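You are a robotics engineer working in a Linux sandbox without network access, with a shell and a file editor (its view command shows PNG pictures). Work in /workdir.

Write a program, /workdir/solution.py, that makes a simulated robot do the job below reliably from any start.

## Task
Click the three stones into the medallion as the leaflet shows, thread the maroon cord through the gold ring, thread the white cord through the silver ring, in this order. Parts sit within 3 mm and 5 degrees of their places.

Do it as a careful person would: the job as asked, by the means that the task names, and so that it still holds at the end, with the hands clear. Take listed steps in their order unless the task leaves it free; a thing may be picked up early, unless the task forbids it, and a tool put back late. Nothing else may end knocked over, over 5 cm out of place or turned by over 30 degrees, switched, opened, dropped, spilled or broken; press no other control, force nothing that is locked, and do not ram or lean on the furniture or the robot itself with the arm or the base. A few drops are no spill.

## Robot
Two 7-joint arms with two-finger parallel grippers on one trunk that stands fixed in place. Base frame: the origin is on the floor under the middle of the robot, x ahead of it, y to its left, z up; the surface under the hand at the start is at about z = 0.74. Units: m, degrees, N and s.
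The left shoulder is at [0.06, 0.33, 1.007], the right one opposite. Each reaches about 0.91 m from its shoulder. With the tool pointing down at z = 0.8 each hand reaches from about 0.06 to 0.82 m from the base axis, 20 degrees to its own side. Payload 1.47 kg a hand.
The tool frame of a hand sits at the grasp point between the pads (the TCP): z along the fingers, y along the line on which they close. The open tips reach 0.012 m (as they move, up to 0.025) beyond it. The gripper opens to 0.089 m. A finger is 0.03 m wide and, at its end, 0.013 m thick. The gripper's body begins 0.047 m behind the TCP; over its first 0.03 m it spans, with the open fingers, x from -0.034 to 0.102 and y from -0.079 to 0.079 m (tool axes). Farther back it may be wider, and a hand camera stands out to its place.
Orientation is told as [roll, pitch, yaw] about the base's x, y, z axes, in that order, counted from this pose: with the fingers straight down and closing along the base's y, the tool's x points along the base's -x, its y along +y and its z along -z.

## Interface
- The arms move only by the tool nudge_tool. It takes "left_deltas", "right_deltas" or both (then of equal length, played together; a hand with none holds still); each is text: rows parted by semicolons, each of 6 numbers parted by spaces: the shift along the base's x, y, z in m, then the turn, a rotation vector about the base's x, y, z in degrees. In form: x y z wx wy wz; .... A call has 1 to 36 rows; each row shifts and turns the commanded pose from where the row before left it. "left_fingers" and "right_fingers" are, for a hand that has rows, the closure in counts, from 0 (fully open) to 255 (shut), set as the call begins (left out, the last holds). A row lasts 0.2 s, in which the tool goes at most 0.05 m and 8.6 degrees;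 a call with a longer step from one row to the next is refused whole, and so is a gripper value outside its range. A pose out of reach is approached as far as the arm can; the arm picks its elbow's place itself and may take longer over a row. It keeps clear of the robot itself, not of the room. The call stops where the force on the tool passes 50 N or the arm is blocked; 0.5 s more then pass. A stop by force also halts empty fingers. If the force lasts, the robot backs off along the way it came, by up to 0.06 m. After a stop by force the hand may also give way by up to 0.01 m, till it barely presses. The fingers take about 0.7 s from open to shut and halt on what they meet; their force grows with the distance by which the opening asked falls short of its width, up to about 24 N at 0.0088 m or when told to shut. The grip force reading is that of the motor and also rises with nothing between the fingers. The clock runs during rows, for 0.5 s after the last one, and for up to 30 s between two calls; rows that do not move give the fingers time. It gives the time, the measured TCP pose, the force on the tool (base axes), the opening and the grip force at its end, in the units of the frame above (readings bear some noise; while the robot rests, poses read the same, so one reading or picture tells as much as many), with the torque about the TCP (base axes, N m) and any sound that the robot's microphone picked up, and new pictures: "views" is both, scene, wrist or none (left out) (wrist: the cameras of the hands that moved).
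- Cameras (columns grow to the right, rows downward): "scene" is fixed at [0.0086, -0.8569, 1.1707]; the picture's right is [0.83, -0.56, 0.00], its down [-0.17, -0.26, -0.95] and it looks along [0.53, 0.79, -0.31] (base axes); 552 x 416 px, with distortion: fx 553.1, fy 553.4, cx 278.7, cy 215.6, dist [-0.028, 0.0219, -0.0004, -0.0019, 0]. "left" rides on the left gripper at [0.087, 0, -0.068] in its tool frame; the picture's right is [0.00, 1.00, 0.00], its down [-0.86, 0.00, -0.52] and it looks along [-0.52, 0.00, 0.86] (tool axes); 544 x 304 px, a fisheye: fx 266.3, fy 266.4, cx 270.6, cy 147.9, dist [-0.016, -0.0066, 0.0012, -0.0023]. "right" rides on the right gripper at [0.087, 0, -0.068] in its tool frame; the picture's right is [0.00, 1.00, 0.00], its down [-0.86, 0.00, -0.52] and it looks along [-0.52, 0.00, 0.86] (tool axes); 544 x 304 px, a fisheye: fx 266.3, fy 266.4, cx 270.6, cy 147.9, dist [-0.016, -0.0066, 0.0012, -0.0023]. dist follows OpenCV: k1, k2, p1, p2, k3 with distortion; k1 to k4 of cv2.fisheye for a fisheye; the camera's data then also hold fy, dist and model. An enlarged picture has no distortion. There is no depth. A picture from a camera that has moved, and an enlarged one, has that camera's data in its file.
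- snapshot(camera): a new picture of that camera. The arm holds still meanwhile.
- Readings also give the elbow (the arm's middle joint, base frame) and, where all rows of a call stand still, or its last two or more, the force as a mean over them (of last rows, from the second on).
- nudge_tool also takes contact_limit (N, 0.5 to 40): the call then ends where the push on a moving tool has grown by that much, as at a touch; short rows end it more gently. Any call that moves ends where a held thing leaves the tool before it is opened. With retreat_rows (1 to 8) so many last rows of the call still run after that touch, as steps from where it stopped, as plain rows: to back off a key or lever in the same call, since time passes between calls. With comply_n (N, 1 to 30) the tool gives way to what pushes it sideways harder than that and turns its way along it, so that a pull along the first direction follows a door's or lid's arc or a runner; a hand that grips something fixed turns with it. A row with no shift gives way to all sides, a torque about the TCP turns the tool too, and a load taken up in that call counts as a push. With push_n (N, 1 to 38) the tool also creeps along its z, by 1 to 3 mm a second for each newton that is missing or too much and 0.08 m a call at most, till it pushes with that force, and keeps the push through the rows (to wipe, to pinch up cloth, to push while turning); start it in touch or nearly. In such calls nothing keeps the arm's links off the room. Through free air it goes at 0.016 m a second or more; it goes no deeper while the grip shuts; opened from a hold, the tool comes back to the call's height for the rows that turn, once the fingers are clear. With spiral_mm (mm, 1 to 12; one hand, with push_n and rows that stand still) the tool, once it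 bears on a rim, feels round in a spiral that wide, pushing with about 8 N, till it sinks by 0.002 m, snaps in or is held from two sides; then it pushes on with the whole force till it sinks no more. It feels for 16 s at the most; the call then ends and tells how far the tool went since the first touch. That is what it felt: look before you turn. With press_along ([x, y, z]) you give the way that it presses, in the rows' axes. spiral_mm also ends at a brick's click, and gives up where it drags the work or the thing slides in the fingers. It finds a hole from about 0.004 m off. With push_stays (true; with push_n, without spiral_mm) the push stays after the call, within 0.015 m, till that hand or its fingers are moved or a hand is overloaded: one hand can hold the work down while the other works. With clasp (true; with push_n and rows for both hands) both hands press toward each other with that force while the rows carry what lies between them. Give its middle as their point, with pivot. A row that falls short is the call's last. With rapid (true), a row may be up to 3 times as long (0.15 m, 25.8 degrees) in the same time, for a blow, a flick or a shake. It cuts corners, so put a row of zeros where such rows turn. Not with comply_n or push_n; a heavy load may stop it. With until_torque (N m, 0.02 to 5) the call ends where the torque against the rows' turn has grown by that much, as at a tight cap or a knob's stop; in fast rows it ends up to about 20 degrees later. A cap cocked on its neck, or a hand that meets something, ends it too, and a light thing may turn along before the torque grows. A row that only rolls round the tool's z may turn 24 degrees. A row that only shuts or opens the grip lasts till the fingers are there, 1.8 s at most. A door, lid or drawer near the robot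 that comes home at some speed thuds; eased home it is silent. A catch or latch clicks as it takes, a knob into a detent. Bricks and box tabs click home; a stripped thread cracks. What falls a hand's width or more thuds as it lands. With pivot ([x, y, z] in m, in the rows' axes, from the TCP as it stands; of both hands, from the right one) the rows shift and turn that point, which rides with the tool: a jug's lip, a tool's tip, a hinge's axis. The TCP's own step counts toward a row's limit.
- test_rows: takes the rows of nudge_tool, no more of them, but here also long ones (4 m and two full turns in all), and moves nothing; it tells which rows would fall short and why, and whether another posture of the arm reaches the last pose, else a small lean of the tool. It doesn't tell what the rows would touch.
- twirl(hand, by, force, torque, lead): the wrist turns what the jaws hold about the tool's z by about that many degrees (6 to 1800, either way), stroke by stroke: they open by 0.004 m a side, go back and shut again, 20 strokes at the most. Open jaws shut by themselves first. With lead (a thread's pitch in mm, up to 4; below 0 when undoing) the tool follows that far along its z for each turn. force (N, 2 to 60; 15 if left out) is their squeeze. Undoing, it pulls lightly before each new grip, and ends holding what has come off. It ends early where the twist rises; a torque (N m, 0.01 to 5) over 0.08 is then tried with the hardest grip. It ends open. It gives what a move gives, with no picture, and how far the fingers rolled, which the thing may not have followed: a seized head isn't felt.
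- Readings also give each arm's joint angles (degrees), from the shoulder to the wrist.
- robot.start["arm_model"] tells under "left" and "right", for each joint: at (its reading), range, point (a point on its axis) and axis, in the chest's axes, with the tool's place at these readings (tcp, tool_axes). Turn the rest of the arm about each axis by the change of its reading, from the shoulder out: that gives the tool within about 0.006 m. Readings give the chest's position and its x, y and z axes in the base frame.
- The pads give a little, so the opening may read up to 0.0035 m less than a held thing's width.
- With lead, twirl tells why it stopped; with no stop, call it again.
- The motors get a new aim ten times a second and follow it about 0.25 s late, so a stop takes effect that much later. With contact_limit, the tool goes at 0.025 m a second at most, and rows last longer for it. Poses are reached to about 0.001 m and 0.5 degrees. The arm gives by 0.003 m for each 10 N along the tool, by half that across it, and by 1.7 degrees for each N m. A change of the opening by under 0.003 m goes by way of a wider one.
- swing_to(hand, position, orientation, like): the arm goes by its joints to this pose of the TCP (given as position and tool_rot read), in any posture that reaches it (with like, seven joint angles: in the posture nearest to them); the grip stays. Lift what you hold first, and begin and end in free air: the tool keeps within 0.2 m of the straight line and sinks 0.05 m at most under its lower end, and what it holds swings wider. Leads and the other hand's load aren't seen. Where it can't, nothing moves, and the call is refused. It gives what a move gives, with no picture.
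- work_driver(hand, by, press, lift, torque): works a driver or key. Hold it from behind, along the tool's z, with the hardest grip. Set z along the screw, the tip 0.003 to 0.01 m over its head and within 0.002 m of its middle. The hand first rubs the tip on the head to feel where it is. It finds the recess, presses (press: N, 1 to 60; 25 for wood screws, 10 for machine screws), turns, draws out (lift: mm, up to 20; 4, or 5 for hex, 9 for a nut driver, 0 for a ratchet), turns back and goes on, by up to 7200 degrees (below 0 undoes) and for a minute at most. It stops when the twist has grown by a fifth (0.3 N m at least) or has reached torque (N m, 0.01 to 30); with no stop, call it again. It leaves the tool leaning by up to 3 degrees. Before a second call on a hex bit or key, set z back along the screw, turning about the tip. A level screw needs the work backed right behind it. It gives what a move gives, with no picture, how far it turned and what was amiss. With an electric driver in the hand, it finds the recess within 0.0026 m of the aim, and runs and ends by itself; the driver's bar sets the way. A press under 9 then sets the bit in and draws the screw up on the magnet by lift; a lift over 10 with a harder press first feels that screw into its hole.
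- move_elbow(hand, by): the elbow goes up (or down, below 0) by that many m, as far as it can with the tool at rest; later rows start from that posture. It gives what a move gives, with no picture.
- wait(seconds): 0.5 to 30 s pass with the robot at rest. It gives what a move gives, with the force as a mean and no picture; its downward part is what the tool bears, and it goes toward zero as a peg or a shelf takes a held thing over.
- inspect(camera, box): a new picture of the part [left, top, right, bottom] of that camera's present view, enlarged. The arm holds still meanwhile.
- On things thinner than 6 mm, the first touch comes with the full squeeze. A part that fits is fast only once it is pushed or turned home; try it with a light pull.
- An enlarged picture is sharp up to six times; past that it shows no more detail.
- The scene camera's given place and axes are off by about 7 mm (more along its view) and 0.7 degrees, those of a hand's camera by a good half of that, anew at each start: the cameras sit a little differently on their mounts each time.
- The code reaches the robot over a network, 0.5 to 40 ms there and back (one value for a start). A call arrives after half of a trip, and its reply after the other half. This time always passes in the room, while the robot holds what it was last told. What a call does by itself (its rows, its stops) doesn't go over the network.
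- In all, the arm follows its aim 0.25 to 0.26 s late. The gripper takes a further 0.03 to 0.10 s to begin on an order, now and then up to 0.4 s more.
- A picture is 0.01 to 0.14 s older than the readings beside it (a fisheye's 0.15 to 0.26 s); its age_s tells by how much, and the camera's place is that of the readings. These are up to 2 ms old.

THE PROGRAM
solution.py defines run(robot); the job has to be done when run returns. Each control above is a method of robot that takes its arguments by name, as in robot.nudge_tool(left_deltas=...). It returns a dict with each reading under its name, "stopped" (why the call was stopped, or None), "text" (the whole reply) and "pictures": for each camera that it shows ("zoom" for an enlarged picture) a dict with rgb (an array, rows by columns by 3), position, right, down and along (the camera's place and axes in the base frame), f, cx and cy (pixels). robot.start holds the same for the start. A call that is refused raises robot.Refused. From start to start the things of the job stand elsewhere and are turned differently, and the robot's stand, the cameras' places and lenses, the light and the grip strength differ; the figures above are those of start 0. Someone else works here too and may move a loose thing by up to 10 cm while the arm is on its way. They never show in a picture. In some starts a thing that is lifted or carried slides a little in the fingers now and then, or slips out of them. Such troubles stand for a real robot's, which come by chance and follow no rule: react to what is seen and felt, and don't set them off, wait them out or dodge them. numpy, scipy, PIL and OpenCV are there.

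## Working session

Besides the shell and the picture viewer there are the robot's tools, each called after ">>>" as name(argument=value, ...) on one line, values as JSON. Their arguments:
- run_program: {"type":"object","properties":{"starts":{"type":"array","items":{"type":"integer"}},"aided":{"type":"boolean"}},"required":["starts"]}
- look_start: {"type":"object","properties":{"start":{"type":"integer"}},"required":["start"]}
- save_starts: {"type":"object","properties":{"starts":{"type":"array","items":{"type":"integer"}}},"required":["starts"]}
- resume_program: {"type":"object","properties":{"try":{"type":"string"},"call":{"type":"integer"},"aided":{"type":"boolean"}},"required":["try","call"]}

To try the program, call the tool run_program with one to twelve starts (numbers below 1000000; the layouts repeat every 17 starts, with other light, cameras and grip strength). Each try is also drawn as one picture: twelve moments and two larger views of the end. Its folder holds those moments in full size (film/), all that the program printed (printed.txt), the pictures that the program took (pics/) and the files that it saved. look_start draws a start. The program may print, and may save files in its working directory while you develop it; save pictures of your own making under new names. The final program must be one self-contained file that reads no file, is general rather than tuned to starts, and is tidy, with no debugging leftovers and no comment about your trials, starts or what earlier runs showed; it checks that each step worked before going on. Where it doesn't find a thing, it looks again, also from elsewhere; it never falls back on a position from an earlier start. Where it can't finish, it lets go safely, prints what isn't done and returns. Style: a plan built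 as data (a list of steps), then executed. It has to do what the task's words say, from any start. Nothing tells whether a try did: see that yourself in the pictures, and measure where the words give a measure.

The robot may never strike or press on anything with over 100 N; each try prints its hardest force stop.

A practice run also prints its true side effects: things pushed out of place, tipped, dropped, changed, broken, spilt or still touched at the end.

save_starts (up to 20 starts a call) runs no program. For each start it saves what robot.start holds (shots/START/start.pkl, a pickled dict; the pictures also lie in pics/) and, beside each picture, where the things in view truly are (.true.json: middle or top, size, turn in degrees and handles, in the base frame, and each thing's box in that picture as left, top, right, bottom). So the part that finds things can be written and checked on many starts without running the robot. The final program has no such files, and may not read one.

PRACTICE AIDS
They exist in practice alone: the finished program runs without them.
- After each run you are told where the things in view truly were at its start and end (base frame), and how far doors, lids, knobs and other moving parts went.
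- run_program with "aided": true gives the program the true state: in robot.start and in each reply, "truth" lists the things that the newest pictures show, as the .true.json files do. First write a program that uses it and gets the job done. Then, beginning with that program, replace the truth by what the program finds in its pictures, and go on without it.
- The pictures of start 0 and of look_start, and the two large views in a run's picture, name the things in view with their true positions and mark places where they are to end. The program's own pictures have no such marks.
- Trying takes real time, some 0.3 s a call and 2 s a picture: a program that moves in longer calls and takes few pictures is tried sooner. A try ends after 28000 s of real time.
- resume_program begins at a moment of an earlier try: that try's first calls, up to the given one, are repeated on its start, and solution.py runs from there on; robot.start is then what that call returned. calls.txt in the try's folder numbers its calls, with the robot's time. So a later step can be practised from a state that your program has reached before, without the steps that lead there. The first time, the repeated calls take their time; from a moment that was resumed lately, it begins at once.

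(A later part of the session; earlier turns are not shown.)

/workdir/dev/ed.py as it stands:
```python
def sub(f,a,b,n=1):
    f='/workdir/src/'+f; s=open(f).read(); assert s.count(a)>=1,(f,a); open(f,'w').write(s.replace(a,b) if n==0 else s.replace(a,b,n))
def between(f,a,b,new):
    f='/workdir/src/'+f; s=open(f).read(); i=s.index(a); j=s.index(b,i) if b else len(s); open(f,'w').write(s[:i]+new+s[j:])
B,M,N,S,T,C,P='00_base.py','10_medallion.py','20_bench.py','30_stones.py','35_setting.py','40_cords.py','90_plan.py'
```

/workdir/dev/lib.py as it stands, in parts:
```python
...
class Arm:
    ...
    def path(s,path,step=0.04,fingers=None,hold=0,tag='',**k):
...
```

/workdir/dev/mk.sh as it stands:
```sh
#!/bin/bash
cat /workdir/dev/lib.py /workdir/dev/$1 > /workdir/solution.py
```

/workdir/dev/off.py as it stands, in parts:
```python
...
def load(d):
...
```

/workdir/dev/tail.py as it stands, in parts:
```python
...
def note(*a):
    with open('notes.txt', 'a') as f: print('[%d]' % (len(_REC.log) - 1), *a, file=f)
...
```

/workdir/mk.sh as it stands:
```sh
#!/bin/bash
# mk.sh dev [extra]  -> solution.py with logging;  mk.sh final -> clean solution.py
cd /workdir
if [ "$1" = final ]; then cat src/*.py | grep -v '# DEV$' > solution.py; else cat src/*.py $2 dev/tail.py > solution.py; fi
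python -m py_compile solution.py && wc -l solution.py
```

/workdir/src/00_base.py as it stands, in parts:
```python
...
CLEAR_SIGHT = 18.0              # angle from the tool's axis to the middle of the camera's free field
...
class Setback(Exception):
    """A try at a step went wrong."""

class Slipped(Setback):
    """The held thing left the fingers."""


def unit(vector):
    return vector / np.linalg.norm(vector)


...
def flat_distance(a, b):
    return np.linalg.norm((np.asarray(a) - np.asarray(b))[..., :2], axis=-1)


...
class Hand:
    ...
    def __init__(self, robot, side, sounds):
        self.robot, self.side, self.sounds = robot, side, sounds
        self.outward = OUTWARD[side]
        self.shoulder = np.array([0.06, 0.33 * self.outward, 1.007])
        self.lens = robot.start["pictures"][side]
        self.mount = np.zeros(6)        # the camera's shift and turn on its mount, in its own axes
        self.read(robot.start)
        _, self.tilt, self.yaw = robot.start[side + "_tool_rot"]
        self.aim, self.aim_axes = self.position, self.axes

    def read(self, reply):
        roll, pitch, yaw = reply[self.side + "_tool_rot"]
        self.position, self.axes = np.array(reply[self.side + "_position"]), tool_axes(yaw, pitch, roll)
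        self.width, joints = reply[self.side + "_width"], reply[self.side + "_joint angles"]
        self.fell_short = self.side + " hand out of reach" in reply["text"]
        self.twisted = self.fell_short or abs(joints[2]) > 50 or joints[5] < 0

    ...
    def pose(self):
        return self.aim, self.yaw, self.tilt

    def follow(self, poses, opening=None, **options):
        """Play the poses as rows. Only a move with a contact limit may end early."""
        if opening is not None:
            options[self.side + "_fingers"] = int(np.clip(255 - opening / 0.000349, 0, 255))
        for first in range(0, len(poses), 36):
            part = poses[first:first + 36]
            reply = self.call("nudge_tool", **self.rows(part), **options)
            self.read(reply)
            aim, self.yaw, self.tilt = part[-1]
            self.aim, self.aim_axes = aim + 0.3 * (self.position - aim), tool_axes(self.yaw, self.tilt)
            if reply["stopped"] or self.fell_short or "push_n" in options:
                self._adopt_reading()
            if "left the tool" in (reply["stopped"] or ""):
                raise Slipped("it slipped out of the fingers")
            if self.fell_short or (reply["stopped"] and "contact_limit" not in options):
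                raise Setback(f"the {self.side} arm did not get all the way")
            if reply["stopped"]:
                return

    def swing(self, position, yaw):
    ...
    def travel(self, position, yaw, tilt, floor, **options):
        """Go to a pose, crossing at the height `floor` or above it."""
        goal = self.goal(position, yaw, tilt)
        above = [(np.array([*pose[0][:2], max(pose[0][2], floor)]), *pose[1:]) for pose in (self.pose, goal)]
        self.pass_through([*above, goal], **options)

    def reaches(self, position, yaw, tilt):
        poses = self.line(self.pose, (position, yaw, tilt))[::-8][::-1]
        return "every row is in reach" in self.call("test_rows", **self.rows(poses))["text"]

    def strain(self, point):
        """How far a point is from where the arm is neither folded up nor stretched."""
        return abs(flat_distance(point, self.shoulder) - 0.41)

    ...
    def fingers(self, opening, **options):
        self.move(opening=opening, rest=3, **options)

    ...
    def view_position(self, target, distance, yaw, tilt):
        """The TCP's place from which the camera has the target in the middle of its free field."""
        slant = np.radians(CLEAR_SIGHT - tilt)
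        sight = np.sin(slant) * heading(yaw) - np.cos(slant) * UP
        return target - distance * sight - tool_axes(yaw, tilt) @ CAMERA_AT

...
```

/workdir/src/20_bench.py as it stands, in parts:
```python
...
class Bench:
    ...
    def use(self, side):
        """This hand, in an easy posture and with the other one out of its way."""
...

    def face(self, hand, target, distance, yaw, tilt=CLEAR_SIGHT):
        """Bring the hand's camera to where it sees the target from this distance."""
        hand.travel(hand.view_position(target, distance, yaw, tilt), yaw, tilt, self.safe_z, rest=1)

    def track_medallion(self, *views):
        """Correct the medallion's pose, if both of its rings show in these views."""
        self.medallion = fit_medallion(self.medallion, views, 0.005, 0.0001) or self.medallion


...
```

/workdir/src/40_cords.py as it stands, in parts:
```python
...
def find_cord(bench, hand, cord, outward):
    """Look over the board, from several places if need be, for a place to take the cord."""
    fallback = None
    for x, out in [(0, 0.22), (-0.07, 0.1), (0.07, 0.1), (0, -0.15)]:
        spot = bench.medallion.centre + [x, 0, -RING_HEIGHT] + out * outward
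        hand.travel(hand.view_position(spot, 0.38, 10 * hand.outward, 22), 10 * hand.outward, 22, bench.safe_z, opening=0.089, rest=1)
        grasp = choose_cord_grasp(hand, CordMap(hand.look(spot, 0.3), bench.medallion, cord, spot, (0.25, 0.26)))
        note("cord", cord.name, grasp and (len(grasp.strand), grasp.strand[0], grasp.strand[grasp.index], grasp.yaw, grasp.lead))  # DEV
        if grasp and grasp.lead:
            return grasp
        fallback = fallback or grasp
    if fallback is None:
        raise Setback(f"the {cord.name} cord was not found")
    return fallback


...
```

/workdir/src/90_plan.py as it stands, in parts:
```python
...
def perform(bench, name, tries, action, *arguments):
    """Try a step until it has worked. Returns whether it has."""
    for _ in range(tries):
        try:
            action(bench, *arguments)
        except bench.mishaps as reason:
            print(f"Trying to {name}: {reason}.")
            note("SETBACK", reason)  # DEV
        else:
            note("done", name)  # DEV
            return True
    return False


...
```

```bash
cd /workdir && for r in 50 51 53 59 60; do echo == $r; grep "!!\|SETBACK\|choose\|done" runs/024_start$r/notes.txt | grep -v snap | head -16 | cut -c1-260; done; cat dev/joints.py
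```

```text
== 50
[6] done find the medallion
[16] done calibrate the right camera
[29] done calibrate the left camera
[43] choose right -30.0 Hold(tilt=0, lead=0.0, bite=0.001, turn=0.0, for_cup=True) 0.034 room 20.0
[64] done click in the green stone
[78] choose left 80.0 Hold(tilt=0, lead=0.007, bite=0.001, turn=0.0, for_cup=True) 0.027 room 17.2
[98] done click in the red stone
[109] choose left 130.0 Hold(tilt=0, lead=0.007, bite=0.001, turn=0.0, for_cup=True) 0.027 room 17.4
[127] done click in the blue stone
[138] done check the stones
[174]   !! nudge_tool [] None ['left hand out of reach, approached as far as the arm can: row 10 (row 10: the arm is stretched; short by 0.006 m and 6.0 degrees)']
[174] SETBACK the left arm did not get all the way
[175]   !! nudge_tool [] None ['left hand out of reach, approached as far as the arm can: row 1 (row 1: the arm is stretched; short by 0.023 m and 0.0 degrees)']
[181]   !! nudge_tool [] None ['left hand out of reach, approached as far as the arm can: row 5 (row 5: the arm is stretched; short by 0.015 m and 0.0 degrees)']
[181] SETBACK the left arm did not get all the way
[187]   !! nudge_tool [] None ['left hand out of reach, approached as far as the arm can: row 5 (row 5: the arm is stretched; short by 0.016 m and 0.0 degrees)']
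== 51
[6] done find the medallion
[16] done calibrate the right camera
[29] done calibrate the left camera
[40] choose left 190.0 Hold(tilt=0, lead=0.0, bite=0.001, turn=0.0, for_cup=True) 0.034 room 17.5
[58] done click in the green stone
[67]   !! nudge_tool [] None ['left hand out of reach, approached as far as the arm can: row 13 (row 13: the arm would meet the other arm; short by 0.002 m and 3.0 degrees)']
[67] SETBACK the left arm did not get all the way
[68]   !! nudge_tool [] None ['left hand out of reach, approached as far as the arm can: row 1 (row 1: the arm would meet the other arm; short by 0.036 m and 0.0 degrees)']
[78]   !! nudge_tool [] None ['left hand out of reach, approached as far as the arm can: row 14 (row 14: the arm would meet the other arm; short by 0.003 m and 6.0 degrees)']
[78] SETBACK the left arm did not get all the way
[79]   !! nudge_tool [] None ['left hand out of reach, approached as far as the arm can: row 1 (row 1: the arm would meet the other arm; short by 0.035 m and 0.0 degrees)']
[89]   !! nudge_tool [] None ['left hand out of reach, approached as far as the arm can: row 13 (row 13: the arm would meet the other arm; short by 0.002 m and 3.0 degrees)']
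[89] SETBACK the left arm did not get all the way
[90]   !! nudge_tool [] None ['left hand out of reach, approached as far as the arm can: row 1 (row 1: the arm would meet the other arm; short by 0.036 m and 0.0 degrees)']
[100]   !! nudge_tool [] None ['left hand out of reach, approached as far as the arm can: row 14 (row 14: the arm would meet the other arm; short by 0.004 m and 6.0 degrees)']
[100] SETBACK the left arm did not get all the way
== 53
[6] done find the medallion
[16] done calibrate the right camera
[29] done calibrate the left camera
[40] choose left 130.0 Hold(tilt=0, lead=0.0, bite=0.001, turn=0.0, for_cup=True) 0.034 room 71.1
[69] done click in the green stone
[83] choose right -10.0 Hold(tilt=0, lead=0.007, bite=0.001, turn=0.0, for_cup=True) 0.027 room 16.0
[103] done click in the red stone
[112]   !! nudge_tool [] None ['right hand out of reach, approached as far as the arm can: row 11 (row 11: the arm would meet the other arm; short by 0.003 m and 6.0 degrees)']
[112] SETBACK the right arm did not get all the way
[113]   !! nudge_tool [] None ['right hand out of reach, approached as far as the arm can: row 1 (row 1: the arm would meet the other arm; short by 0.034 m and 0.0 degrees)']
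[123]   !! nudge_tool [] None ['right hand out of reach, approached as far as the arm can: row 11 (row 11: the arm would meet the other arm; short by 0.002 m and 4.0 degrees)']
[123] SETBACK the right arm did not get all the way
[124]   !! nudge_tool [] None ['right hand out of reach, approached as far as the arm can: row 1 (row 1: the arm would meet the other arm; short by 0.036 m and 0.0 degrees)']
[134]   !! nudge_tool [] None ['right hand out of reach, approached as far as the arm can: row 11 (row 11: the arm would meet the other arm; short by 0.003 m and 5.0 degrees)']
[134] SETBACK the right arm did not get all the way
[135]   !! nudge_tool [] None ['right hand out of reach, approached as far as the arm can: row 1 (row 1: the arm would meet the other arm; short by 0.034 m and 0.0 degrees)']
== 59
[6] done find the medallion
[16] done calibrate the right camera
[29] done calibrate the left camera
[35]   !! nudge_tool [] None ['right hand out of reach, approached as far as the arm can: row 14 (row 14: the arm would meet the other arm; short by 0.011 m and 3.0 degrees)']
[35] SETBACK the right arm did not get all the way
[36]   !! nudge_tool [] None ['right hand out of reach, approached as far as the arm can: row 1 (row 1: the arm would meet the other arm; short by 0.029 m and 0.0 degrees)']
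[46]   !! nudge_tool [] None ['right hand out of reach, approached as far as the arm can: row 11 (row 11: the arm would meet the other arm; short by 0.004 m and 6.0 degrees)']
[46] SETBACK the right arm did not get all the way
[47]   !! nudge_tool [] None ['right hand out of reach, approached as far as the arm can: row 1 (row 1: the arm would meet the other arm; short by 0.036 m and 0.0 degrees)']
[57]   !! nudge_tool [] None ['right hand out of reach, approached as far as the arm can: row 10 (row 10: the arm would meet the other arm; short by 0.002 m and 3.0 degrees)']
[57] SETBACK the right arm did not get all the way
[58]   !! nudge_tool [] None ['right hand out of reach, approached as far as the arm can: row 1 (row 1: the arm would meet the other arm; short by 0.036 m and 0.0 degrees)']
[68]   !! nudge_tool [] None ['right hand out of reach, approached as far as the arm can: row 10 (row 10: the arm would meet the other arm; short by 0.002 m and 4.0 degrees)']
[68] SETBACK the right arm did not get all the way
[69]   !! nudge_tool [] None ['right hand out of reach, approached as far as the arm can: row 1 (row 1: the arm would meet the other arm; short by 0.035 m and 0.0 degrees)']
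[79]   !! nudge_tool [] None ['right hand out of reach, approached as far as the arm can: row 10 (row 10: the arm would meet the other arm; short by 0.002 m and 3.0 degrees)']
== 60
[6] done find the medallion
[16] done calibrate the right camera
[29] done calibrate the left camera
[43] choose right -20.0 Hold(tilt=0, lead=0.0, bite=0.001, turn=0.0, for_cup=True) 0.034 room 17.0
[48] SETBACK the stone does not stand where it was seen
[59] choose right -130.0 Hold(tilt=0, lead=0.0, bite=0.001, turn=0.0, for_cup=True) 0.034 room 15.6
[78] done click in the green stone
[92] choose left 130.0 Hold(tilt=0, lead=0.007, bite=0.001, turn=0.0, for_cup=True) 0.027 room 40.7
[110] done click in the red stone
[121] choose left 130.0 Hold(tilt=0, lead=0.007, bite=0.001, turn=0.0, for_cup=True) 0.027 room 33.4
[137] done click in the blue stone
[148] done check the stones
[184]   !! nudge_tool [] None ['left hand out of reach, approached as far as the arm can: row 11 (row 11: the arm is stretched; short by 0.005 m and 6.0 degrees)']
[184] SETBACK the left arm did not get all the way
[185]   !! nudge_tool [] None ['left hand out of reach, approached as far as the arm can: row 1 (row 1: the arm is stretched; short by 0.032 m and 0.0 degrees)']
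[216] SETBACK the cord's end does not hang where it should
import pickle,sys,numpy as np
log=pickle.load(open(sys.argv[1]+'/log.pkl','rb'))
for i in range(int(sys.argv[2]),min(len(log),int(sys.argv[3]))):
    n,k,r=log[i]
    if n not in('nudge_tool','swing_to','move_elbow'): continue
    s=k.get('hand') or ('left' if 'left_deltas' in k else 'right')
    rows=len(k.get(s+'_deltas','').split(';'))
    if rows<8 and n=='nudge_tool' and 'out of reach' not in r['text']: continue
    print(i,s[0],rows,np.round(r[s+'_position'],2),np.round(r[s+'_tool_rot'][1:]),np.round(r[s+'_joint angles']).astype(int),np.round(r[s+'_elbow'],2),'SHORT' if 'out of reach' in r['text'] else '')
```

```bash
cd /workdir && python dev/joints.py runs/024_start51 58 70; python dev/joints.py runs/024_start53 103 114;  python dev/joints.py runs/024_start59 29 37; python dev/joints.py runs/024_start50 140 183; python dev/joints.py runs/024_start60 165 218; python - <<'EOF'
import pickle,numpy as np
log=pickle.load(open('runs/024_start51/log.pkl','rb'))
r=log[67][2]
for k in r:
    if k not in('pictures','truth','text'): print(k,r[k])
m=log[0][2]['arm_model']
print(m['left'])
EOF
```

```text
59 l 9 [ 0.25 -0.14  1.03] [  18. -180.] [ 86   2 -11 108 -18  66  82] [0.08 0.27 1.3 ] 
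61 l 18 [ 0.27 -0.15  0.92] [-17. -95.] [ 78   6 -15 124  17  37 136] [0.09 0.25 1.29] 
63 l 16 [ 0.31 -0.18  0.92] [ -17. -175.] [ 66  28 -10  88  21  74  55] [0.14 0.16 1.24] 
65 l 16 [ 0.28 -0.22  0.92] [-17. 105.] [68 44  2 60 -3 93 -5] [0.15 0.1  1.18] 
67 l 16 [ 0.24 -0.21  0.92] [-17.  35.] [ 69  26  10  90 -21  72 -59] [0.12 0.16 1.24] SHORT
68 l 3 [ 0.24 -0.2   0.92] [-17.  35.] [ 69  26  10  90 -21  72 -59] [0.12 0.16 1.25] SHORT
69 l 1 [0.38 0.05 1.05] [  0. 110.] [ 41 -11   0 115   0  76 -29] [0.06 0.33 1.3 ] 
104 r 31 [0.25 0.   1.03] [  18. -180.] [ 36 -28  28 134  -3  62  63] [-0.03 -0.37  1.29] 
106 r 18 [0.25 0.11 0.92] [-17.  95.] [ 27  -5  37 135  20  36 134] [ 0.06 -0.29  1.3 ] 
108 r 16 [0.28 0.14 0.92] [-17. 175.] [ 27  20  36 104   4  66  65] [ 0.17 -0.24  1.27] 
110 r 16 [0.26 0.17 0.92] [ -17. -105.] [ 39  37  43  82 -23  88   9] [ 0.2  -0.17  1.22] 
112 r 16 [0.23 0.16 0.92] [-17. -50.] [ 34  29  52  98 -35  80 -34] [ 0.17 -0.2   1.25] SHORT
113 r 3 [0.23 0.16 0.92] [-17. -50.] [ 34  29  52  98 -35  80 -34] [ 0.17 -0.2   1.25] SHORT
33 l 1 [0.33 0.47 1.07] [ 0. 90.] [ -24  -34   -2  131   -1   83 -116] [-0.05  0.28  1.28] 
34 r 1 [ 0.38 -0.05  1.05] [  -0. -110.] [ 40 -10   1 114   0  76 -29] [ 0.06 -0.33  1.3 ] 
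35 r 17 [0.23 0.14 0.93] [-15. -34.] [ 58  11  19 110 -19  66 -60] [ 0.1  -0.23  1.29] SHORT
36 r 3 [0.23 0.14 0.93] [-15. -34.] [ 58  11  19 110 -19  66 -60] [ 0.1  -0.23  1.29] SHORT
140 r 1 [ 0.33 -0.47  1.07] [  0. -90.] [ -24  -34   -2  131   -1   84 -116] [-0.05 -0.28  1.28] 
141 l 1 [0.38 0.05 1.05] [ -0. 110.] [ 38 -11   3 114   0  76 -29] [0.06 0.33 1.31] 
142 l 19 [0.48 0.09 1.04] [22. 10.] [  35   17  -14   84   15   99 -150] [0.18 0.26 1.27] 
144 l 18 [0.38 0.15 0.85] [ 0. 90.] [ 33  -8  -3 148   0  41 -60] [0.07 0.32 1.31] 
147 l 9 [0.38 0.15 0.78] [ 0. 90.] [ 33   3  -3 150   1  27 -61] [0.12 0.3  1.3 ] 
151 l 17 [0.38 0.15 1.13] [ 0. 90.] [ 32 -20  -2 111   0  90 -60] [0.01 0.36 1.3 ] 
152 l 15 [0.44 0.01 1.05] [ 8. 45.] [  38    4   -1   99    8   78 -100] [0.12 0.29 1.29] 
157 l 15 [ 0.44 -0.06  1.05] [ 8. 45.] [ 41  13   2  88   8  79 -94] [0.15 0.25 1.28] 
162 l 12 [ 0.44 -0.06  0.99] [ 8. 45.] [ 40  14   3  97   8  69 -95] [0.15 0.25 1.28] 
167 l 11 [ 0.44 -0.06  0.93] [-10.  45.] [ 48  16   2 102 -12  63 -80] [0.15 0.23 1.27] 
168 l 9 [ 0.43 -0.07  0.89] [-15.  45.] [ 54  20  -2 105 -17  58 -74] [0.15 0.21 1.27] 
169 l 8 [ 0.42 -0.08  0.87] [-20.  45.] [ 58  23  -2 104 -22  59 -67] [0.15 0.19 1.25] 
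174 l 13 [ 0.39 -0.17  0.95] [-29.  78.] [ 66  62  -6  25 -14 115 -44] [0.18 0.07 1.1 ] SHORT
175 l 2 [ 0.39 -0.17  0.96] [-29.  78.] [ 66  62  -6  23 -14 117 -44] [0.18 0.07 1.1 ] SHORT
176 l 1 [0.38 0.05 1.05] [  0. 110.] [ 42 -10   0 114   0  76 -29] [0.06 0.33 1.3 ] 
177 l 19 [0.48 0.09 1.04] [22. 10.] [  34   17  -13   84   15   98 -149] [0.18 0.26 1.27] 
181 l 7 [ 0.53 -0.03  1.03] [22. 10.] [  32   54   -6   24   21  118 -135] [0.29 0.19 1.14] SHORT
182 l 1 [0.38 0.05 1.05] [  0. 110.] [ 44 -11  -3 115   0  76 -28] [0.06 0.34 1.31] 
167 l 16 [ 0.49 -0.02  1.04] [ 8. 46.] [  37   15   -1   85    8   81 -100] [0.16 0.25 1.28] 
172 l 13 [ 0.49 -0.01  0.98] [ 8. 46.] [  36   16   -1   94    8   72 -102] [0.17 0.25 1.27] 
177 l 11 [ 0.49 -0.01  0.93] [-10.  45.] [ 46  16  -5 103 -10  61 -88] [0.15 0.24 1.28] 
178 l 9 [ 0.48 -0.02  0.89] [-15.  46.] [ 49  19  -5 106 -16  56 -81] [0.16 0.23 1.27] 
179 l 8 [ 0.47 -0.03  0.87] [-20.  45.] [ 53  22  -5 107 -22  55 -73] [0.16 0.21 1.26] 
184 l 13 [ 0.44 -0.13  0.95] [-30.  84.] [ 61  63 -10  23 -12 117 -45] [0.2  0.09 1.09] SHORT
185 l 2 [ 0.44 -0.13  0.95] [-30.  84.] [ 61  62 -11  26 -11 116 -45] [0.21 0.09 1.1 ] SHORT
186 l 1 [0.38 0.05 1.05] [ -0. 110.] [ 42 -11   0 115   0  76 -29] [0.06 0.33 1.3 ] 
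187 l 19 [0.52 0.14 1.04] [22. 10.] [  28   23  -14   75   15  103 -156] [0.21 0.26 1.26] 
189 l 16 [0.49 0.07 0.85] [ 0. 77.] [ 47  16 -16 118   7  46 -76] [0.16 0.25 1.27] 
192 l 9 [0.49 0.07 0.78] [ 0. 77.] [ 45  24 -14 120  10  36 -78] [0.19 0.22 1.25] 
196 l 17 [0.49 0.07 1.13] [ 0. 77.] [ 43   8 -13  81   2  92 -73] [0.13 0.28 1.29] 
197 l 10 [0.49 0.06 1.07] [ 8. 46.] [  39    7  -11   92    9   84 -107] [0.14 0.28 1.29] 
211 l 36 [0.44 0.02 1.12] [  0. 178.] [46  4 -7 87  0 88 37] [0.12 0.28 1.3 ] 
214 l 14 [0.44 0.25 0.8 ] [   0. -180.] [ 30   3 -18 146   2  31  10] [0.12 0.31 1.3 ] 
217 l 31 [0.52 0.14 1.03] [22. 10.] [  39   24  -29   75   19  104 -159] [0.2  0.25 1.25] 
stopped None
time_s 128.8
left_position [0.2443, -0.2053, 0.9152]
left_tool_rot [0.4, -17.1, 34.7]
left_wrist_force [0.1, 0.9, -0.4]
left_torque [0.0, -0.07, -0.01]
left_width 0.0284
left_gripper_force 0.0
left_joint angles [69.4, 26.4, 9.6, 90.5, -20.9, 71.9, -58.9]
left_elbow [0.1157, 0.1571, 1.2435]
left hand out of reach, approached as far as the arm can row 13 (row 13: the arm would meet the other arm; short by 0.002 m and 3.0 degrees)
right_position [0.3296, -0.47, 1.0697]
right_tool_rot [0.0, 0.1, -89.8]
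right_wrist_force [0.0, 0.7, 1.6]
right_torque [0.0, 0.0, 0.01]
right_width 0.089
right_gripper_force 0.0
right_joint angles [-23.9, -34.2, -2.6, 130.7, -1.4, 83.5, -116.1]
right_elbow [-0.0498, -0.2852, 1.2786]
left joints allow a turn about the tool's z of [0.0, -260.0]
chest position [-0.0001, 0.0, 1.0071]
chest axes [[1.0, 0.0, 0.0], [0.0, 1.0, 0.0], [0.0, 0.0, 1.0]]
{'at': [37.39, -6.82, 4.07, 103.55, 0.49, 83.25, -138.6], 'range': [[-175.0, 175.0], [-116.0, 118.0], [-175.0, 175.0], [-3.0, 181.0], [-175.0, 175.0], [-95.0, 178.0], [-175.0, 175.0]], 'point': [[0.06, 0.33, 0.0], [0.06, 0.33, 0.0], [0.0324, 0.3511, 0.2909], [0.0714, 0.3166, 0.2971], [0.333, 0.0852, 0.3339], [0.333, 0.0852, 0.3339], [0.39, 0.035, 0.2369]], 'axis': [[0.0, 0.0, -1.0], [0.6073, 0.7945, 0.0], [0.0943, -0.0721, -0.9929], [0.6618, 0.7497, 0.0084], [-0.7452, 0.6565, 0.1175], [0.661, 0.7504, 0.0], [0.0, 0.0, 1.0]], 'slides': [False, False, False, False, False, False, False], 'tcp': [0.39, 0.035, 0.0871], 'tool_axes': [[-1.0, -0.0004, 0.0], [-0.0004, 1.0, 0.0], [0.0, 0.0, -1.0]]}
```

```bash
cd /workdir/dev && python - <<'EOF'
from ed import *
sub(B,'''class Slipped(Setback):
    """The held thing left the fingers."""
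''','''class Slipped(Setback):
    """The held thing left the fingers."""


class OutOfReach(Setback):
    """An arm could not get to a pose."""
''')
sub(B,'''        self.read(robot.start)
        _, self.tilt''','''        self.shortfalls = 0             # how often it has fallen short in the present step
        self.read(robot.start)
        _, self.tilt''')
sub(B,'''            if self.fell_short or (reply["stopped"] and "contact_limit" not in options):
                raise Setback(f"the {self.side} arm did not get all the way")
            if reply["stopped"]:
                return
''','''            if self.fell_short:
                self.shortfalls += 1
                raise OutOfReach(f"the {self.side} arm did not get all the way")
            if reply["stopped"] and "contact_limit" in options:
                return
            if reply["stopped"]:
                raise Setback(f"the {self.side} arm was stopped on its way")
''')
sub(B,'''        """How far a point is from where the arm is neither folded up nor stretched."""
        return abs(flat_distance(point, self.shoulder) - 0.41)''','''        """How ill a point suits this arm: how far it is from where the arm is neither folded up nor stretched."""
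        return abs(flat_distance(point, self.shoulder) - 0.41) + 0.1 * self.shortfalls''')
between(N,'    def face(self','    def track_medallion','''    def face(self, hand, target, distance, yaw, tilt=CLEAR_SIGHT, **options):
        """Bring the hand's camera to where it sees the target from this distance, more steeply if the arm needs that."""
        self.use(hand.side)
        for lean in np.linspace(tilt, CLEAR_SIGHT, 5):
            position = hand.view_position(target, distance, yaw, lean)
            if hand.reaches(position, yaw, lean):
                break
        if lean != tilt: note("steeper", hand.side, target, yaw, tilt, lean)  # DEV
        with suppress(OutOfReach):
            hand.travel(position, yaw, lean, self.safe_z, rest=1, **options)

''')
sub(C,'''        hand.travel(hand.view_position(spot, 0.38, 10 * hand.outward, 22), 10 * hand.outward, 22, bench.safe_z, opening=0.089, rest=1)
''','''        bench.face(hand, spot, 0.38, 10 * hand.outward, 22, opening=0.089)
''')
sub(P,'''    for _ in range(tries):
        try:''','''    for hand in bench.hands.values():
        hand.shortfalls = 0
    for _ in range(tries):
        try:''')
EOF
cd .. && ./mk.sh dev
```

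```text
1374 solution.py
```

>>> run_program(starts=[50,51,53,59,60,61], aided=true)

```text
start 50: the program ran to its end; ended at 469 s after 295 calls; force stops 0; side effects: none; picture: runs/025_start50/film.png
truly, at the start (base frame, m): green stone middle [0.299, -0.186, 0.757], turned 85.0 degrees; red stone middle [0.321, 0.06, 0.757], turned 43.0 degrees; blue stone middle [0.313, 0.017, 0.757], turned -150.0 degrees; maroon cord middle [0.394, 0.094, 0.753]; gold ring top [0.395, -0.106, 0.821], turned 0.0 degrees; white cord middle [0.394, -0.382, 0.753]; silver ring top [0.395, -0.184, 0.821], turned -180.0 degrees; gold medallion middle [0.395, -0.145, 0.821], turned -90.0 degrees; yellow work board middle [0.385, -0.145, 0.778], turned -90.0 degrees
truly, at the end (base frame, m): green stone middle [0.395, -0.145, 0.82], turned -66.0 degrees; red stone middle [0.375, -0.145, 0.82], turned -41.0 degrees; blue stone middle [0.415, -0.145, 0.82], turned -104.0 degrees; maroon cord middle [0.411, -0.065, 0.773]; gold ring top [0.395, -0.106, 0.821], turned 0.0 degrees; white cord middle [0.433, -0.228, 0.772]; silver ring top [0.395, -0.184, 0.821], turned -180.0 degrees; gold medallion middle [0.395, -0.145, 0.821], turned -90.0 degrees; yellow rope brass end middle [0.598, -0.473, 0.748], turned 178.0 degrees; blue napkin middle [0.332, -0.767, 0.754]; yellow rope middle [0.598, -0.315, 0.747]
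The job is done.

start 51: the program ran to its end; ended at 451 s after 288 calls; force stops 0; side effects: none; picture: runs/025_start51/film.png
truly, at the start (base frame, m): green stone middle [0.341, 0.088, 0.757], turned 143.0 degrees; red stone middle [0.271, -0.188, 0.757], turned 172.0 degrees; blue stone middle [0.305, 0.062, 0.757], turned -45.0 degrees; maroon cord middle [0.394, 0.094, 0.753]; gold ring top [0.395, -0.106, 0.821], turned 0.0 degrees; white cord middle [0.394, -0.382, 0.753]; silver ring top [0.395, -0.184, 0.821], turned -180.0 degrees; gold medallion middle [0.395, -0.145, 0.821], turned -90.0 degrees; yellow work board middle [0.385, -0.145, 0.778], turned -90.0 degrees; blue rope middle [0.598, 0.025, 0.747]; blue rope brass end middle [0.598, 0.138, 0.748], turned -1.0 degrees; red rope brass end middle [0.628, 0.058, 0.748], turned -1.0 degrees; blue rope brass end middle [0.598, -0.088, 0.748], turned 178.0 degrees; yellow rope brass end middle [0.598, -0.157, 0.748], turned -1.0 degrees
truly, at the end (base frame, m): green stone middle [0.395, -0.146, 0.82], turned 135.0 degrees; red stone middle [0.375, -0.147, 0.82], turned 42.0 degrees; blue stone middle [0.415, -0.145, 0.82], turned 10.0 degrees; maroon cord middle [0.423, -0.084, 0.774]; gold ring top [0.394, -0.107, 0.821], turned 2.0 degrees; white cord middle [0.436, -0.229, 0.773]; silver ring top [0.396, -0.185, 0.821], turned -178.0 degrees; gold medallion middle [0.395, -0.146, 0.821], turned -88.0 degrees; yellow rope brass end middle [0.598, -0.473, 0.748], turned 178.0 degrees; blue napkin middle [0.332, -0.767, 0.754]; yellow rope middle [0.598, -0.315, 0.747]
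The job is done.

start 53: the program ran to its end; ended at 468 s after 307 calls; force stops 0; side effects: none; picture: runs/025_start53/film.png
truly, at the start (base frame, m): green stone middle [0.241, -0.115, 0.757], turned 124.0 degrees; red stone middle [0.332, -0.073, 0.757], turned 28.0 degrees; blue stone middle [0.248, 0.139, 0.757], turned 166.0 degrees; maroon cord middle [0.394, 0.244, 0.753]; gold ring top [0.395, 0.044, 0.821], turned 0.0 degrees; white cord middle [0.394, -0.232, 0.753]; silver ring top [0.395, -0.034, 0.821], turned -180.0 degrees; gold medallion middle [0.395, 0.005, 0.821], turned -90.0 degrees; blue rope middle [0.598, 0.175, 0.747]; yellow work board middle [0.385, 0.005, 0.778], turned -90.0 degrees; blue rope brass end middle [0.598, 0.288, 0.748], turned -1.0 degrees; red rope brass end middle [0.628, 0.208, 0.748], turned -1.0 degrees; blue rope brass end middle [0.598, 0.062, 0.748], turned 178.0 degrees; yellow rope brass end middle [0.598, -0.007, 0.748], turned -1.0 degrees; red rope middle [0.628, 0.005, 0.746]; yellow rope middle [0.598, -0.165, 0.747]
truly, at the end (base frame, m): green stone middle [0.396, 0.005, 0.82], turned 174.0 degrees; red stone middle [0.376, 0.004, 0.82], turned 45.0 degrees; blue stone middle [0.416, 0.006, 0.82], turned -110.0 degrees; maroon cord middle [0.406, 0.06, 0.771]; gold ring top [0.394, 0.044, 0.821], turned 2.0 degrees; white cord middle [0.428, -0.059, 0.772]; silver ring top [0.397, -0.034, 0.821], turned -178.0 degrees; blue napkin middle [0.332, -0.617, 0.754]; red tea towel middle [0.541, -0.604, 0.756]; yellow rope brass end middle [0.598, -0.323, 0.748], turned 178.0 degrees
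Trying to click in the blue stone: the stone does not stand where it was seen.
The job is done.

start 59: the program ran to its end; ended at 445 s after 291 calls; force stops 0; side effects: none; picture: runs/025_start59/film.png
truly, at the start (base frame, m): green stone middle [0.241, 0.142, 0.757], turned -139.0 degrees; red stone middle [0.291, -0.116, 0.757], turned -109.0 degrees; blue stone middle [0.291, -0.033, 0.757], turned -6.0 degrees; maroon cord middle [0.394, 0.294, 0.753]; gold ring top [0.395, 0.094, 0.821], turned 0.0 degrees; white cord middle [0.394, -0.182, 0.753]; silver ring top [0.395, 0.016, 0.821], turned -180.0 degrees; gold medallion middle [0.395, 0.055, 0.821], turned -90.0 degrees; yellow work board middle [0.385, 0.055, 0.778], turned -90.0 degrees; blue rope middle [0.598, 0.225, 0.747]; blue rope brass end middle [0.598, 0.112, 0.748], turned 178.0 degrees; red rope brass end middle [0.628, 0.258, 0.748], turned -1.0 degrees; blue rope brass end middle [0.598, 0.338, 0.748], turned -1.0 degrees; yellow rope brass end middle [0.598, 0.043, 0.748], turned -1.0 degrees; red rope middle [0.628, 0.055, 0.746]
truly, at the end (base frame, m): green stone middle [0.395, 0.055, 0.82], turned 168.0 degrees; red stone middle [0.375, 0.055, 0.82], turned 144.0 degrees; blue stone middle [0.415, 0.055, 0.82], turned 45.0 degrees; maroon cord middle [0.413, 0.14, 0.773]; gold ring top [0.396, 0.094, 0.821], turned 0.0 degrees; white cord middle [0.42, -0.001, 0.774]; silver ring top [0.395, 0.016, 0.821], turned 180.0 degrees; blue napkin middle [0.332, -0.567, 0.754]; red tea towel middle [0.542, -0.554, 0.756]; blue rope brass end middle [0.598, 0.338, 0.748], turned -1.0 degrees
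The job is done.

start 60: the program ran to its end; ended at 471 s after 299 calls; force stops 0; side effects: none; picture: runs/025_start60/film.png
truly, at the start (base frame, m): green stone middle [0.328, -0.115, 0.757], turned 68.0 degrees; red stone middle [0.29, -0.109, 0.757], turned -172.0 degrees; blue stone middle [0.396, 0.11, 0.757], turned -35.0 degrees; maroon cord middle [0.444, 0.144, 0.753]; gold ring top [0.445, -0.056, 0.821], turned 0.0 degrees; white cord middle [0.444, -0.332, 0.753]; silver ring top [0.445, -0.134, 0.821], turned -180.0 degrees; gold medallion middle [0.445, -0.095, 0.821], turned -90.0 degrees; yellow work board middle [0.435, -0.095, 0.778], turned -90.0 degrees; yellow rope middle [0.648, -0.265, 0.747]; yellow rope brass end middle [0.648, -0.107, 0.748], turned -1.0 degrees; blue rope middle [0.648, 0.075, 0.747]; red rope brass end middle [0.678, -0.298, 0.748], turned 178.0 degrees; blue rope brass end middle [0.648, 0.188, 0.748], turned -1.0 degrees; red rope middle [0.678, -0.095, 0.746]; blue rope brass end middle [0.648, -0.038, 0.748], turned 178.0 degrees
truly, at the end (base frame, m): green stone middle [0.445, -0.096, 0.82], turned -91.0 degrees; red stone middle [0.425, -0.096, 0.82], turned 56.0 degrees; blue stone middle [0.465, -0.095, 0.82], turned 15.0 degrees; maroon cord middle [0.468, -0.038, 0.775]; gold ring top [0.444, -0.057, 0.821], turned 2.0 degrees; white cord middle [0.489, -0.178, 0.772]; silver ring top [0.447, -0.134, 0.821], turned -178.0 degrees; blue napkin middle [0.382, -0.717, 0.754]
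The job is done.

start 61: the program ran to its end; ended at 458 s after 298 calls; force stops 0; side effects: none; picture: runs/025_start61/film.png
truly, at the start (base frame, m): green stone middle [0.276, -0.002, 0.757], turned -102.0 degrees; red stone middle [0.257, 0.073, 0.757], turned -82.0 degrees; blue stone middle [0.296, -0.119, 0.757], turned -145.0 degrees; maroon cord middle [0.394, 0.194, 0.753]; gold ring top [0.395, -0.006, 0.821], turned 0.0 degrees; white cord middle [0.394, -0.282, 0.753]; silver ring top [0.395, -0.084, 0.821], turned -180.0 degrees; gold medallion middle [0.395, -0.045, 0.821], turned -90.0 degrees; yellow work board middle [0.385, -0.045, 0.778], turned -90.0 degrees; blue rope middle [0.598, 0.125, 0.747]; yellow rope middle [0.598, -0.215, 0.747]
truly, at the end (base frame, m): green stone middle [0.396, -0.045, 0.82], turned -154.0 degrees; red stone middle [0.376, -0.045, 0.82], turned 44.0 degrees; blue stone middle [0.416, -0.045, 0.82], turned -96.0 degrees; maroon cord middle [0.42, 0.016, 0.774]; gold ring top [0.396, -0.006, 0.821], turned -1.0 degrees; white cord middle [0.424, -0.103, 0.776]; silver ring top [0.395, -0.084, 0.821], turned 179.0 degrees; blue napkin middle [0.332, -0.667, 0.754]; red tea towel middle [0.542, -0.654, 0.756]; yellow rope brass end middle [0.598, -0.373, 0.748], turned 178.0 degrees
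The job is done.
```

```bash
cd /workdir && for r in 50 51 53 59 60 61; do echo == $r; grep "!!\|SETBACK\|steeper\|threaded\|touch\|press" runs/025_start$r/notes.txt | grep -v "nudge_tool \['heard: snap" | cut -c1-130; done; ls runs/025_start50/film runs/025_start50/pics | tail -30 | tr '\n' ' '
cat > dev/ends.py <<'EOF'
import sys,glob,os
from PIL import Image, ImageDraw
ims=[]
for d in sys.argv[1:]:
    f=sorted(glob.glob(d+'/pics/*zoom*.png'))[-1]
    im=Image.open(f).convert('RGB').resize((440,440)); ImageDraw.Draw(im).text((4,4),os.path.basename(d),fill=(0,0,255)); ims.append(im)
c=3; r=(len(ims)+c-1)//c
o=Image.new('RGB',(440*c,440*r))
for i,im in enumerate(ims): o.paste(im,(440*(i%c),440*(i//c)))
o.save('/tmp/a.png')
EOF
python dev/ends.py runs/025_*
```

```text
== 50
[78] touch [-0.0355 -0.0394  1.0491] ['heard: snap']
[116] touch [ 0.32   -0.1483 -0.0049] ['heard: snap']
[148] touch [ 0.4241  0.1694 -0.0267] ['heard: snap']
[204] steeper left [ 0.395  -0.1243  0.8206] 90.28170106115773 -32.0 -19.5
[212] threaded maroon [113, 98, 84, 76] [ 0.3953 -0.1438  0.8206] -0.3582954815631279
[258] threaded white [239, 211, 180, 157] [ 0.3935 -0.1449  0.8206] 0.1915567646890295
[266] steeper left [ 0.3952 -0.1246  0.8206] 90.19155676468907 -32.0 -19.5
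[274] threaded maroon [112, 99, 88, 75] [ 0.3951 -0.144   0.8206] -0.3253238621966053
== 51
[71] touch [-0.5242  0.1821  0.1706] ['heard: snap']
[87] steeper left [ 0.2723 -0.1895  0.7576] 25 -17.0 -8.25
[105] touch [-0.1338 -0.6407  2.5631] []
[108] touch [-0.7338  0.7593  0.6631] ['heard: snap']
[141] touch [0.3634 0.851  0.3654] ['heard: snap']
[197] steeper left [ 0.395  -0.1271  0.8206] 91.89815008871675 -32.0 -19.5
[205] threaded maroon [175, 160, 140, 97] [ 0.3953 -0.147   0.8206] 1.8895030838725413
[251] threaded white [223, 185, 155, 119] [ 0.3953 -0.146   0.8206] 2.071122525715313
[259] steeper left [ 0.3947 -0.1274  0.8206] 92.07112252571535 -32.0 -19.5
[267] threaded maroon [163, 150, 117, 76] [ 0.3957 -0.1474  0.8206] 1.8759365714482028
== 53
[72] touch [-0.2967 -0.4735 -0.339 ] ['heard: snap']
[110] touch [ 0.1086 -0.3662 -0.9572] ['heard: snap']
[126] steeper right [0.2482 0.1378 0.7575] -25 -17.0 -8.25
[135] SETBACK the stone does not stand where it was seen
[169] touch [-0.303   0.3749 -0.338 ] ['heard: snap']
[228] threaded maroon [222, 204, 185, 160] [0.3964 0.0056 0.8205] 2.0880096484607713
[274] threaded white [260, 220, 194, 163] [0.3954 0.0046 0.8205] 2.031958205845109
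[289] threaded maroon [203, 181, 165, 133] [0.3966 0.0055 0.8205] 2.065342659988296
== 59
[49] steeper right [0.2431 0.1435 0.7574] -25 -17.0 -8.25
[78] touch [-0.0452  0.0531  0.5874] ['heard: snap']
[114] touch [-0.4394  0.1565  0.3662] ['heard: snap']
[148] touch [0.1277 0.5858 1.2344] []
[151] touch [ 1.3277 -0.5142  1.9344] []
[155] touch [-0.7723  0.2858  0.0344] ['heard: snap']
[212] threaded maroon [118, 102, 91, 79] [0.3962 0.0547 0.8204] -0.3388787514305278
[258] threaded white [151, 131, 112, 93] [0.3952 0.0553 0.8204] -0.30725992049417145
[273] threaded maroon [114, 100, 91, 79] [0.3959 0.0548 0.8204] -0.35112827406600783
== 60
[78] touch [-0.7391 -0.2812 -0.4101] ['heard: snap']
[116] touch [ 0.0061 -0.3601 -0.6309] ['heard: snap']
[152] touch [-0.4491  0.1416  0.0102] ['heard: snap']
[208] steeper left [ 0.4437 -0.0765  0.8206] 92.18260349981733 -32.0 -19.5
[216] threaded maroon [158, 141, 98, 51] [ 0.4449 -0.096   0.8206] 1.650523431449298
[262] threaded white [266, 231, 201, 168] [ 0.446  -0.095   0.8206] 2.05315675539687
[270] steeper left [ 0.4437 -0.0763  0.8206] 92.05315675539691 -32.0 -19.5
[278] threaded maroon [163, 143, 96, 55] [ 0.4445 -0.096   0.8206] 1.6916064190513251
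== 61
[77] touch [-0.24    0.1584 -0.4959] ['heard: snap']
[112] touch [-0.4545 -0.0166  1.3012] []
[115] touch [-1.1545 -0.1166  0.3012] ['heard: snap']
[153] touch [-0.6577 -0.5527  0.2914] ['heard: snap']
[216] threaded maroon [129, 101, 75, 38] [ 0.3953 -0.0441  0.8205] -1.0156007348480622
[262] threaded white [224, 184, 150, 116] [ 0.3962 -0.045   0.8205] -0.4961889218252317
[277] threaded maroon [134, 115, 80, 45] [ 0.3951 -0.0441  0.8205] -1.0216049907591493
275_zoom.json 275_zoom.png 277_zoom.json 277_zoom.png 286_zoom.json 286_zoom.png 289_zoom.json 289_zoom.png 292_zoom.json 292_zoom.png 295_zoom.json 295_zoom.png 301_zoom.json 301_zoom.png 306_zoom.json 306_zoom.png 309_zoom.json 309_zoom.png 312_zoom.json 312_zoom.png 318_zoom.json 318_zoom.png 321_zoom.json 321_zoom.png 325_zoom.json 325_zoom.png 328_zoom.json 328_zoom.png 331_zoom.json 331_zoom.png 
```

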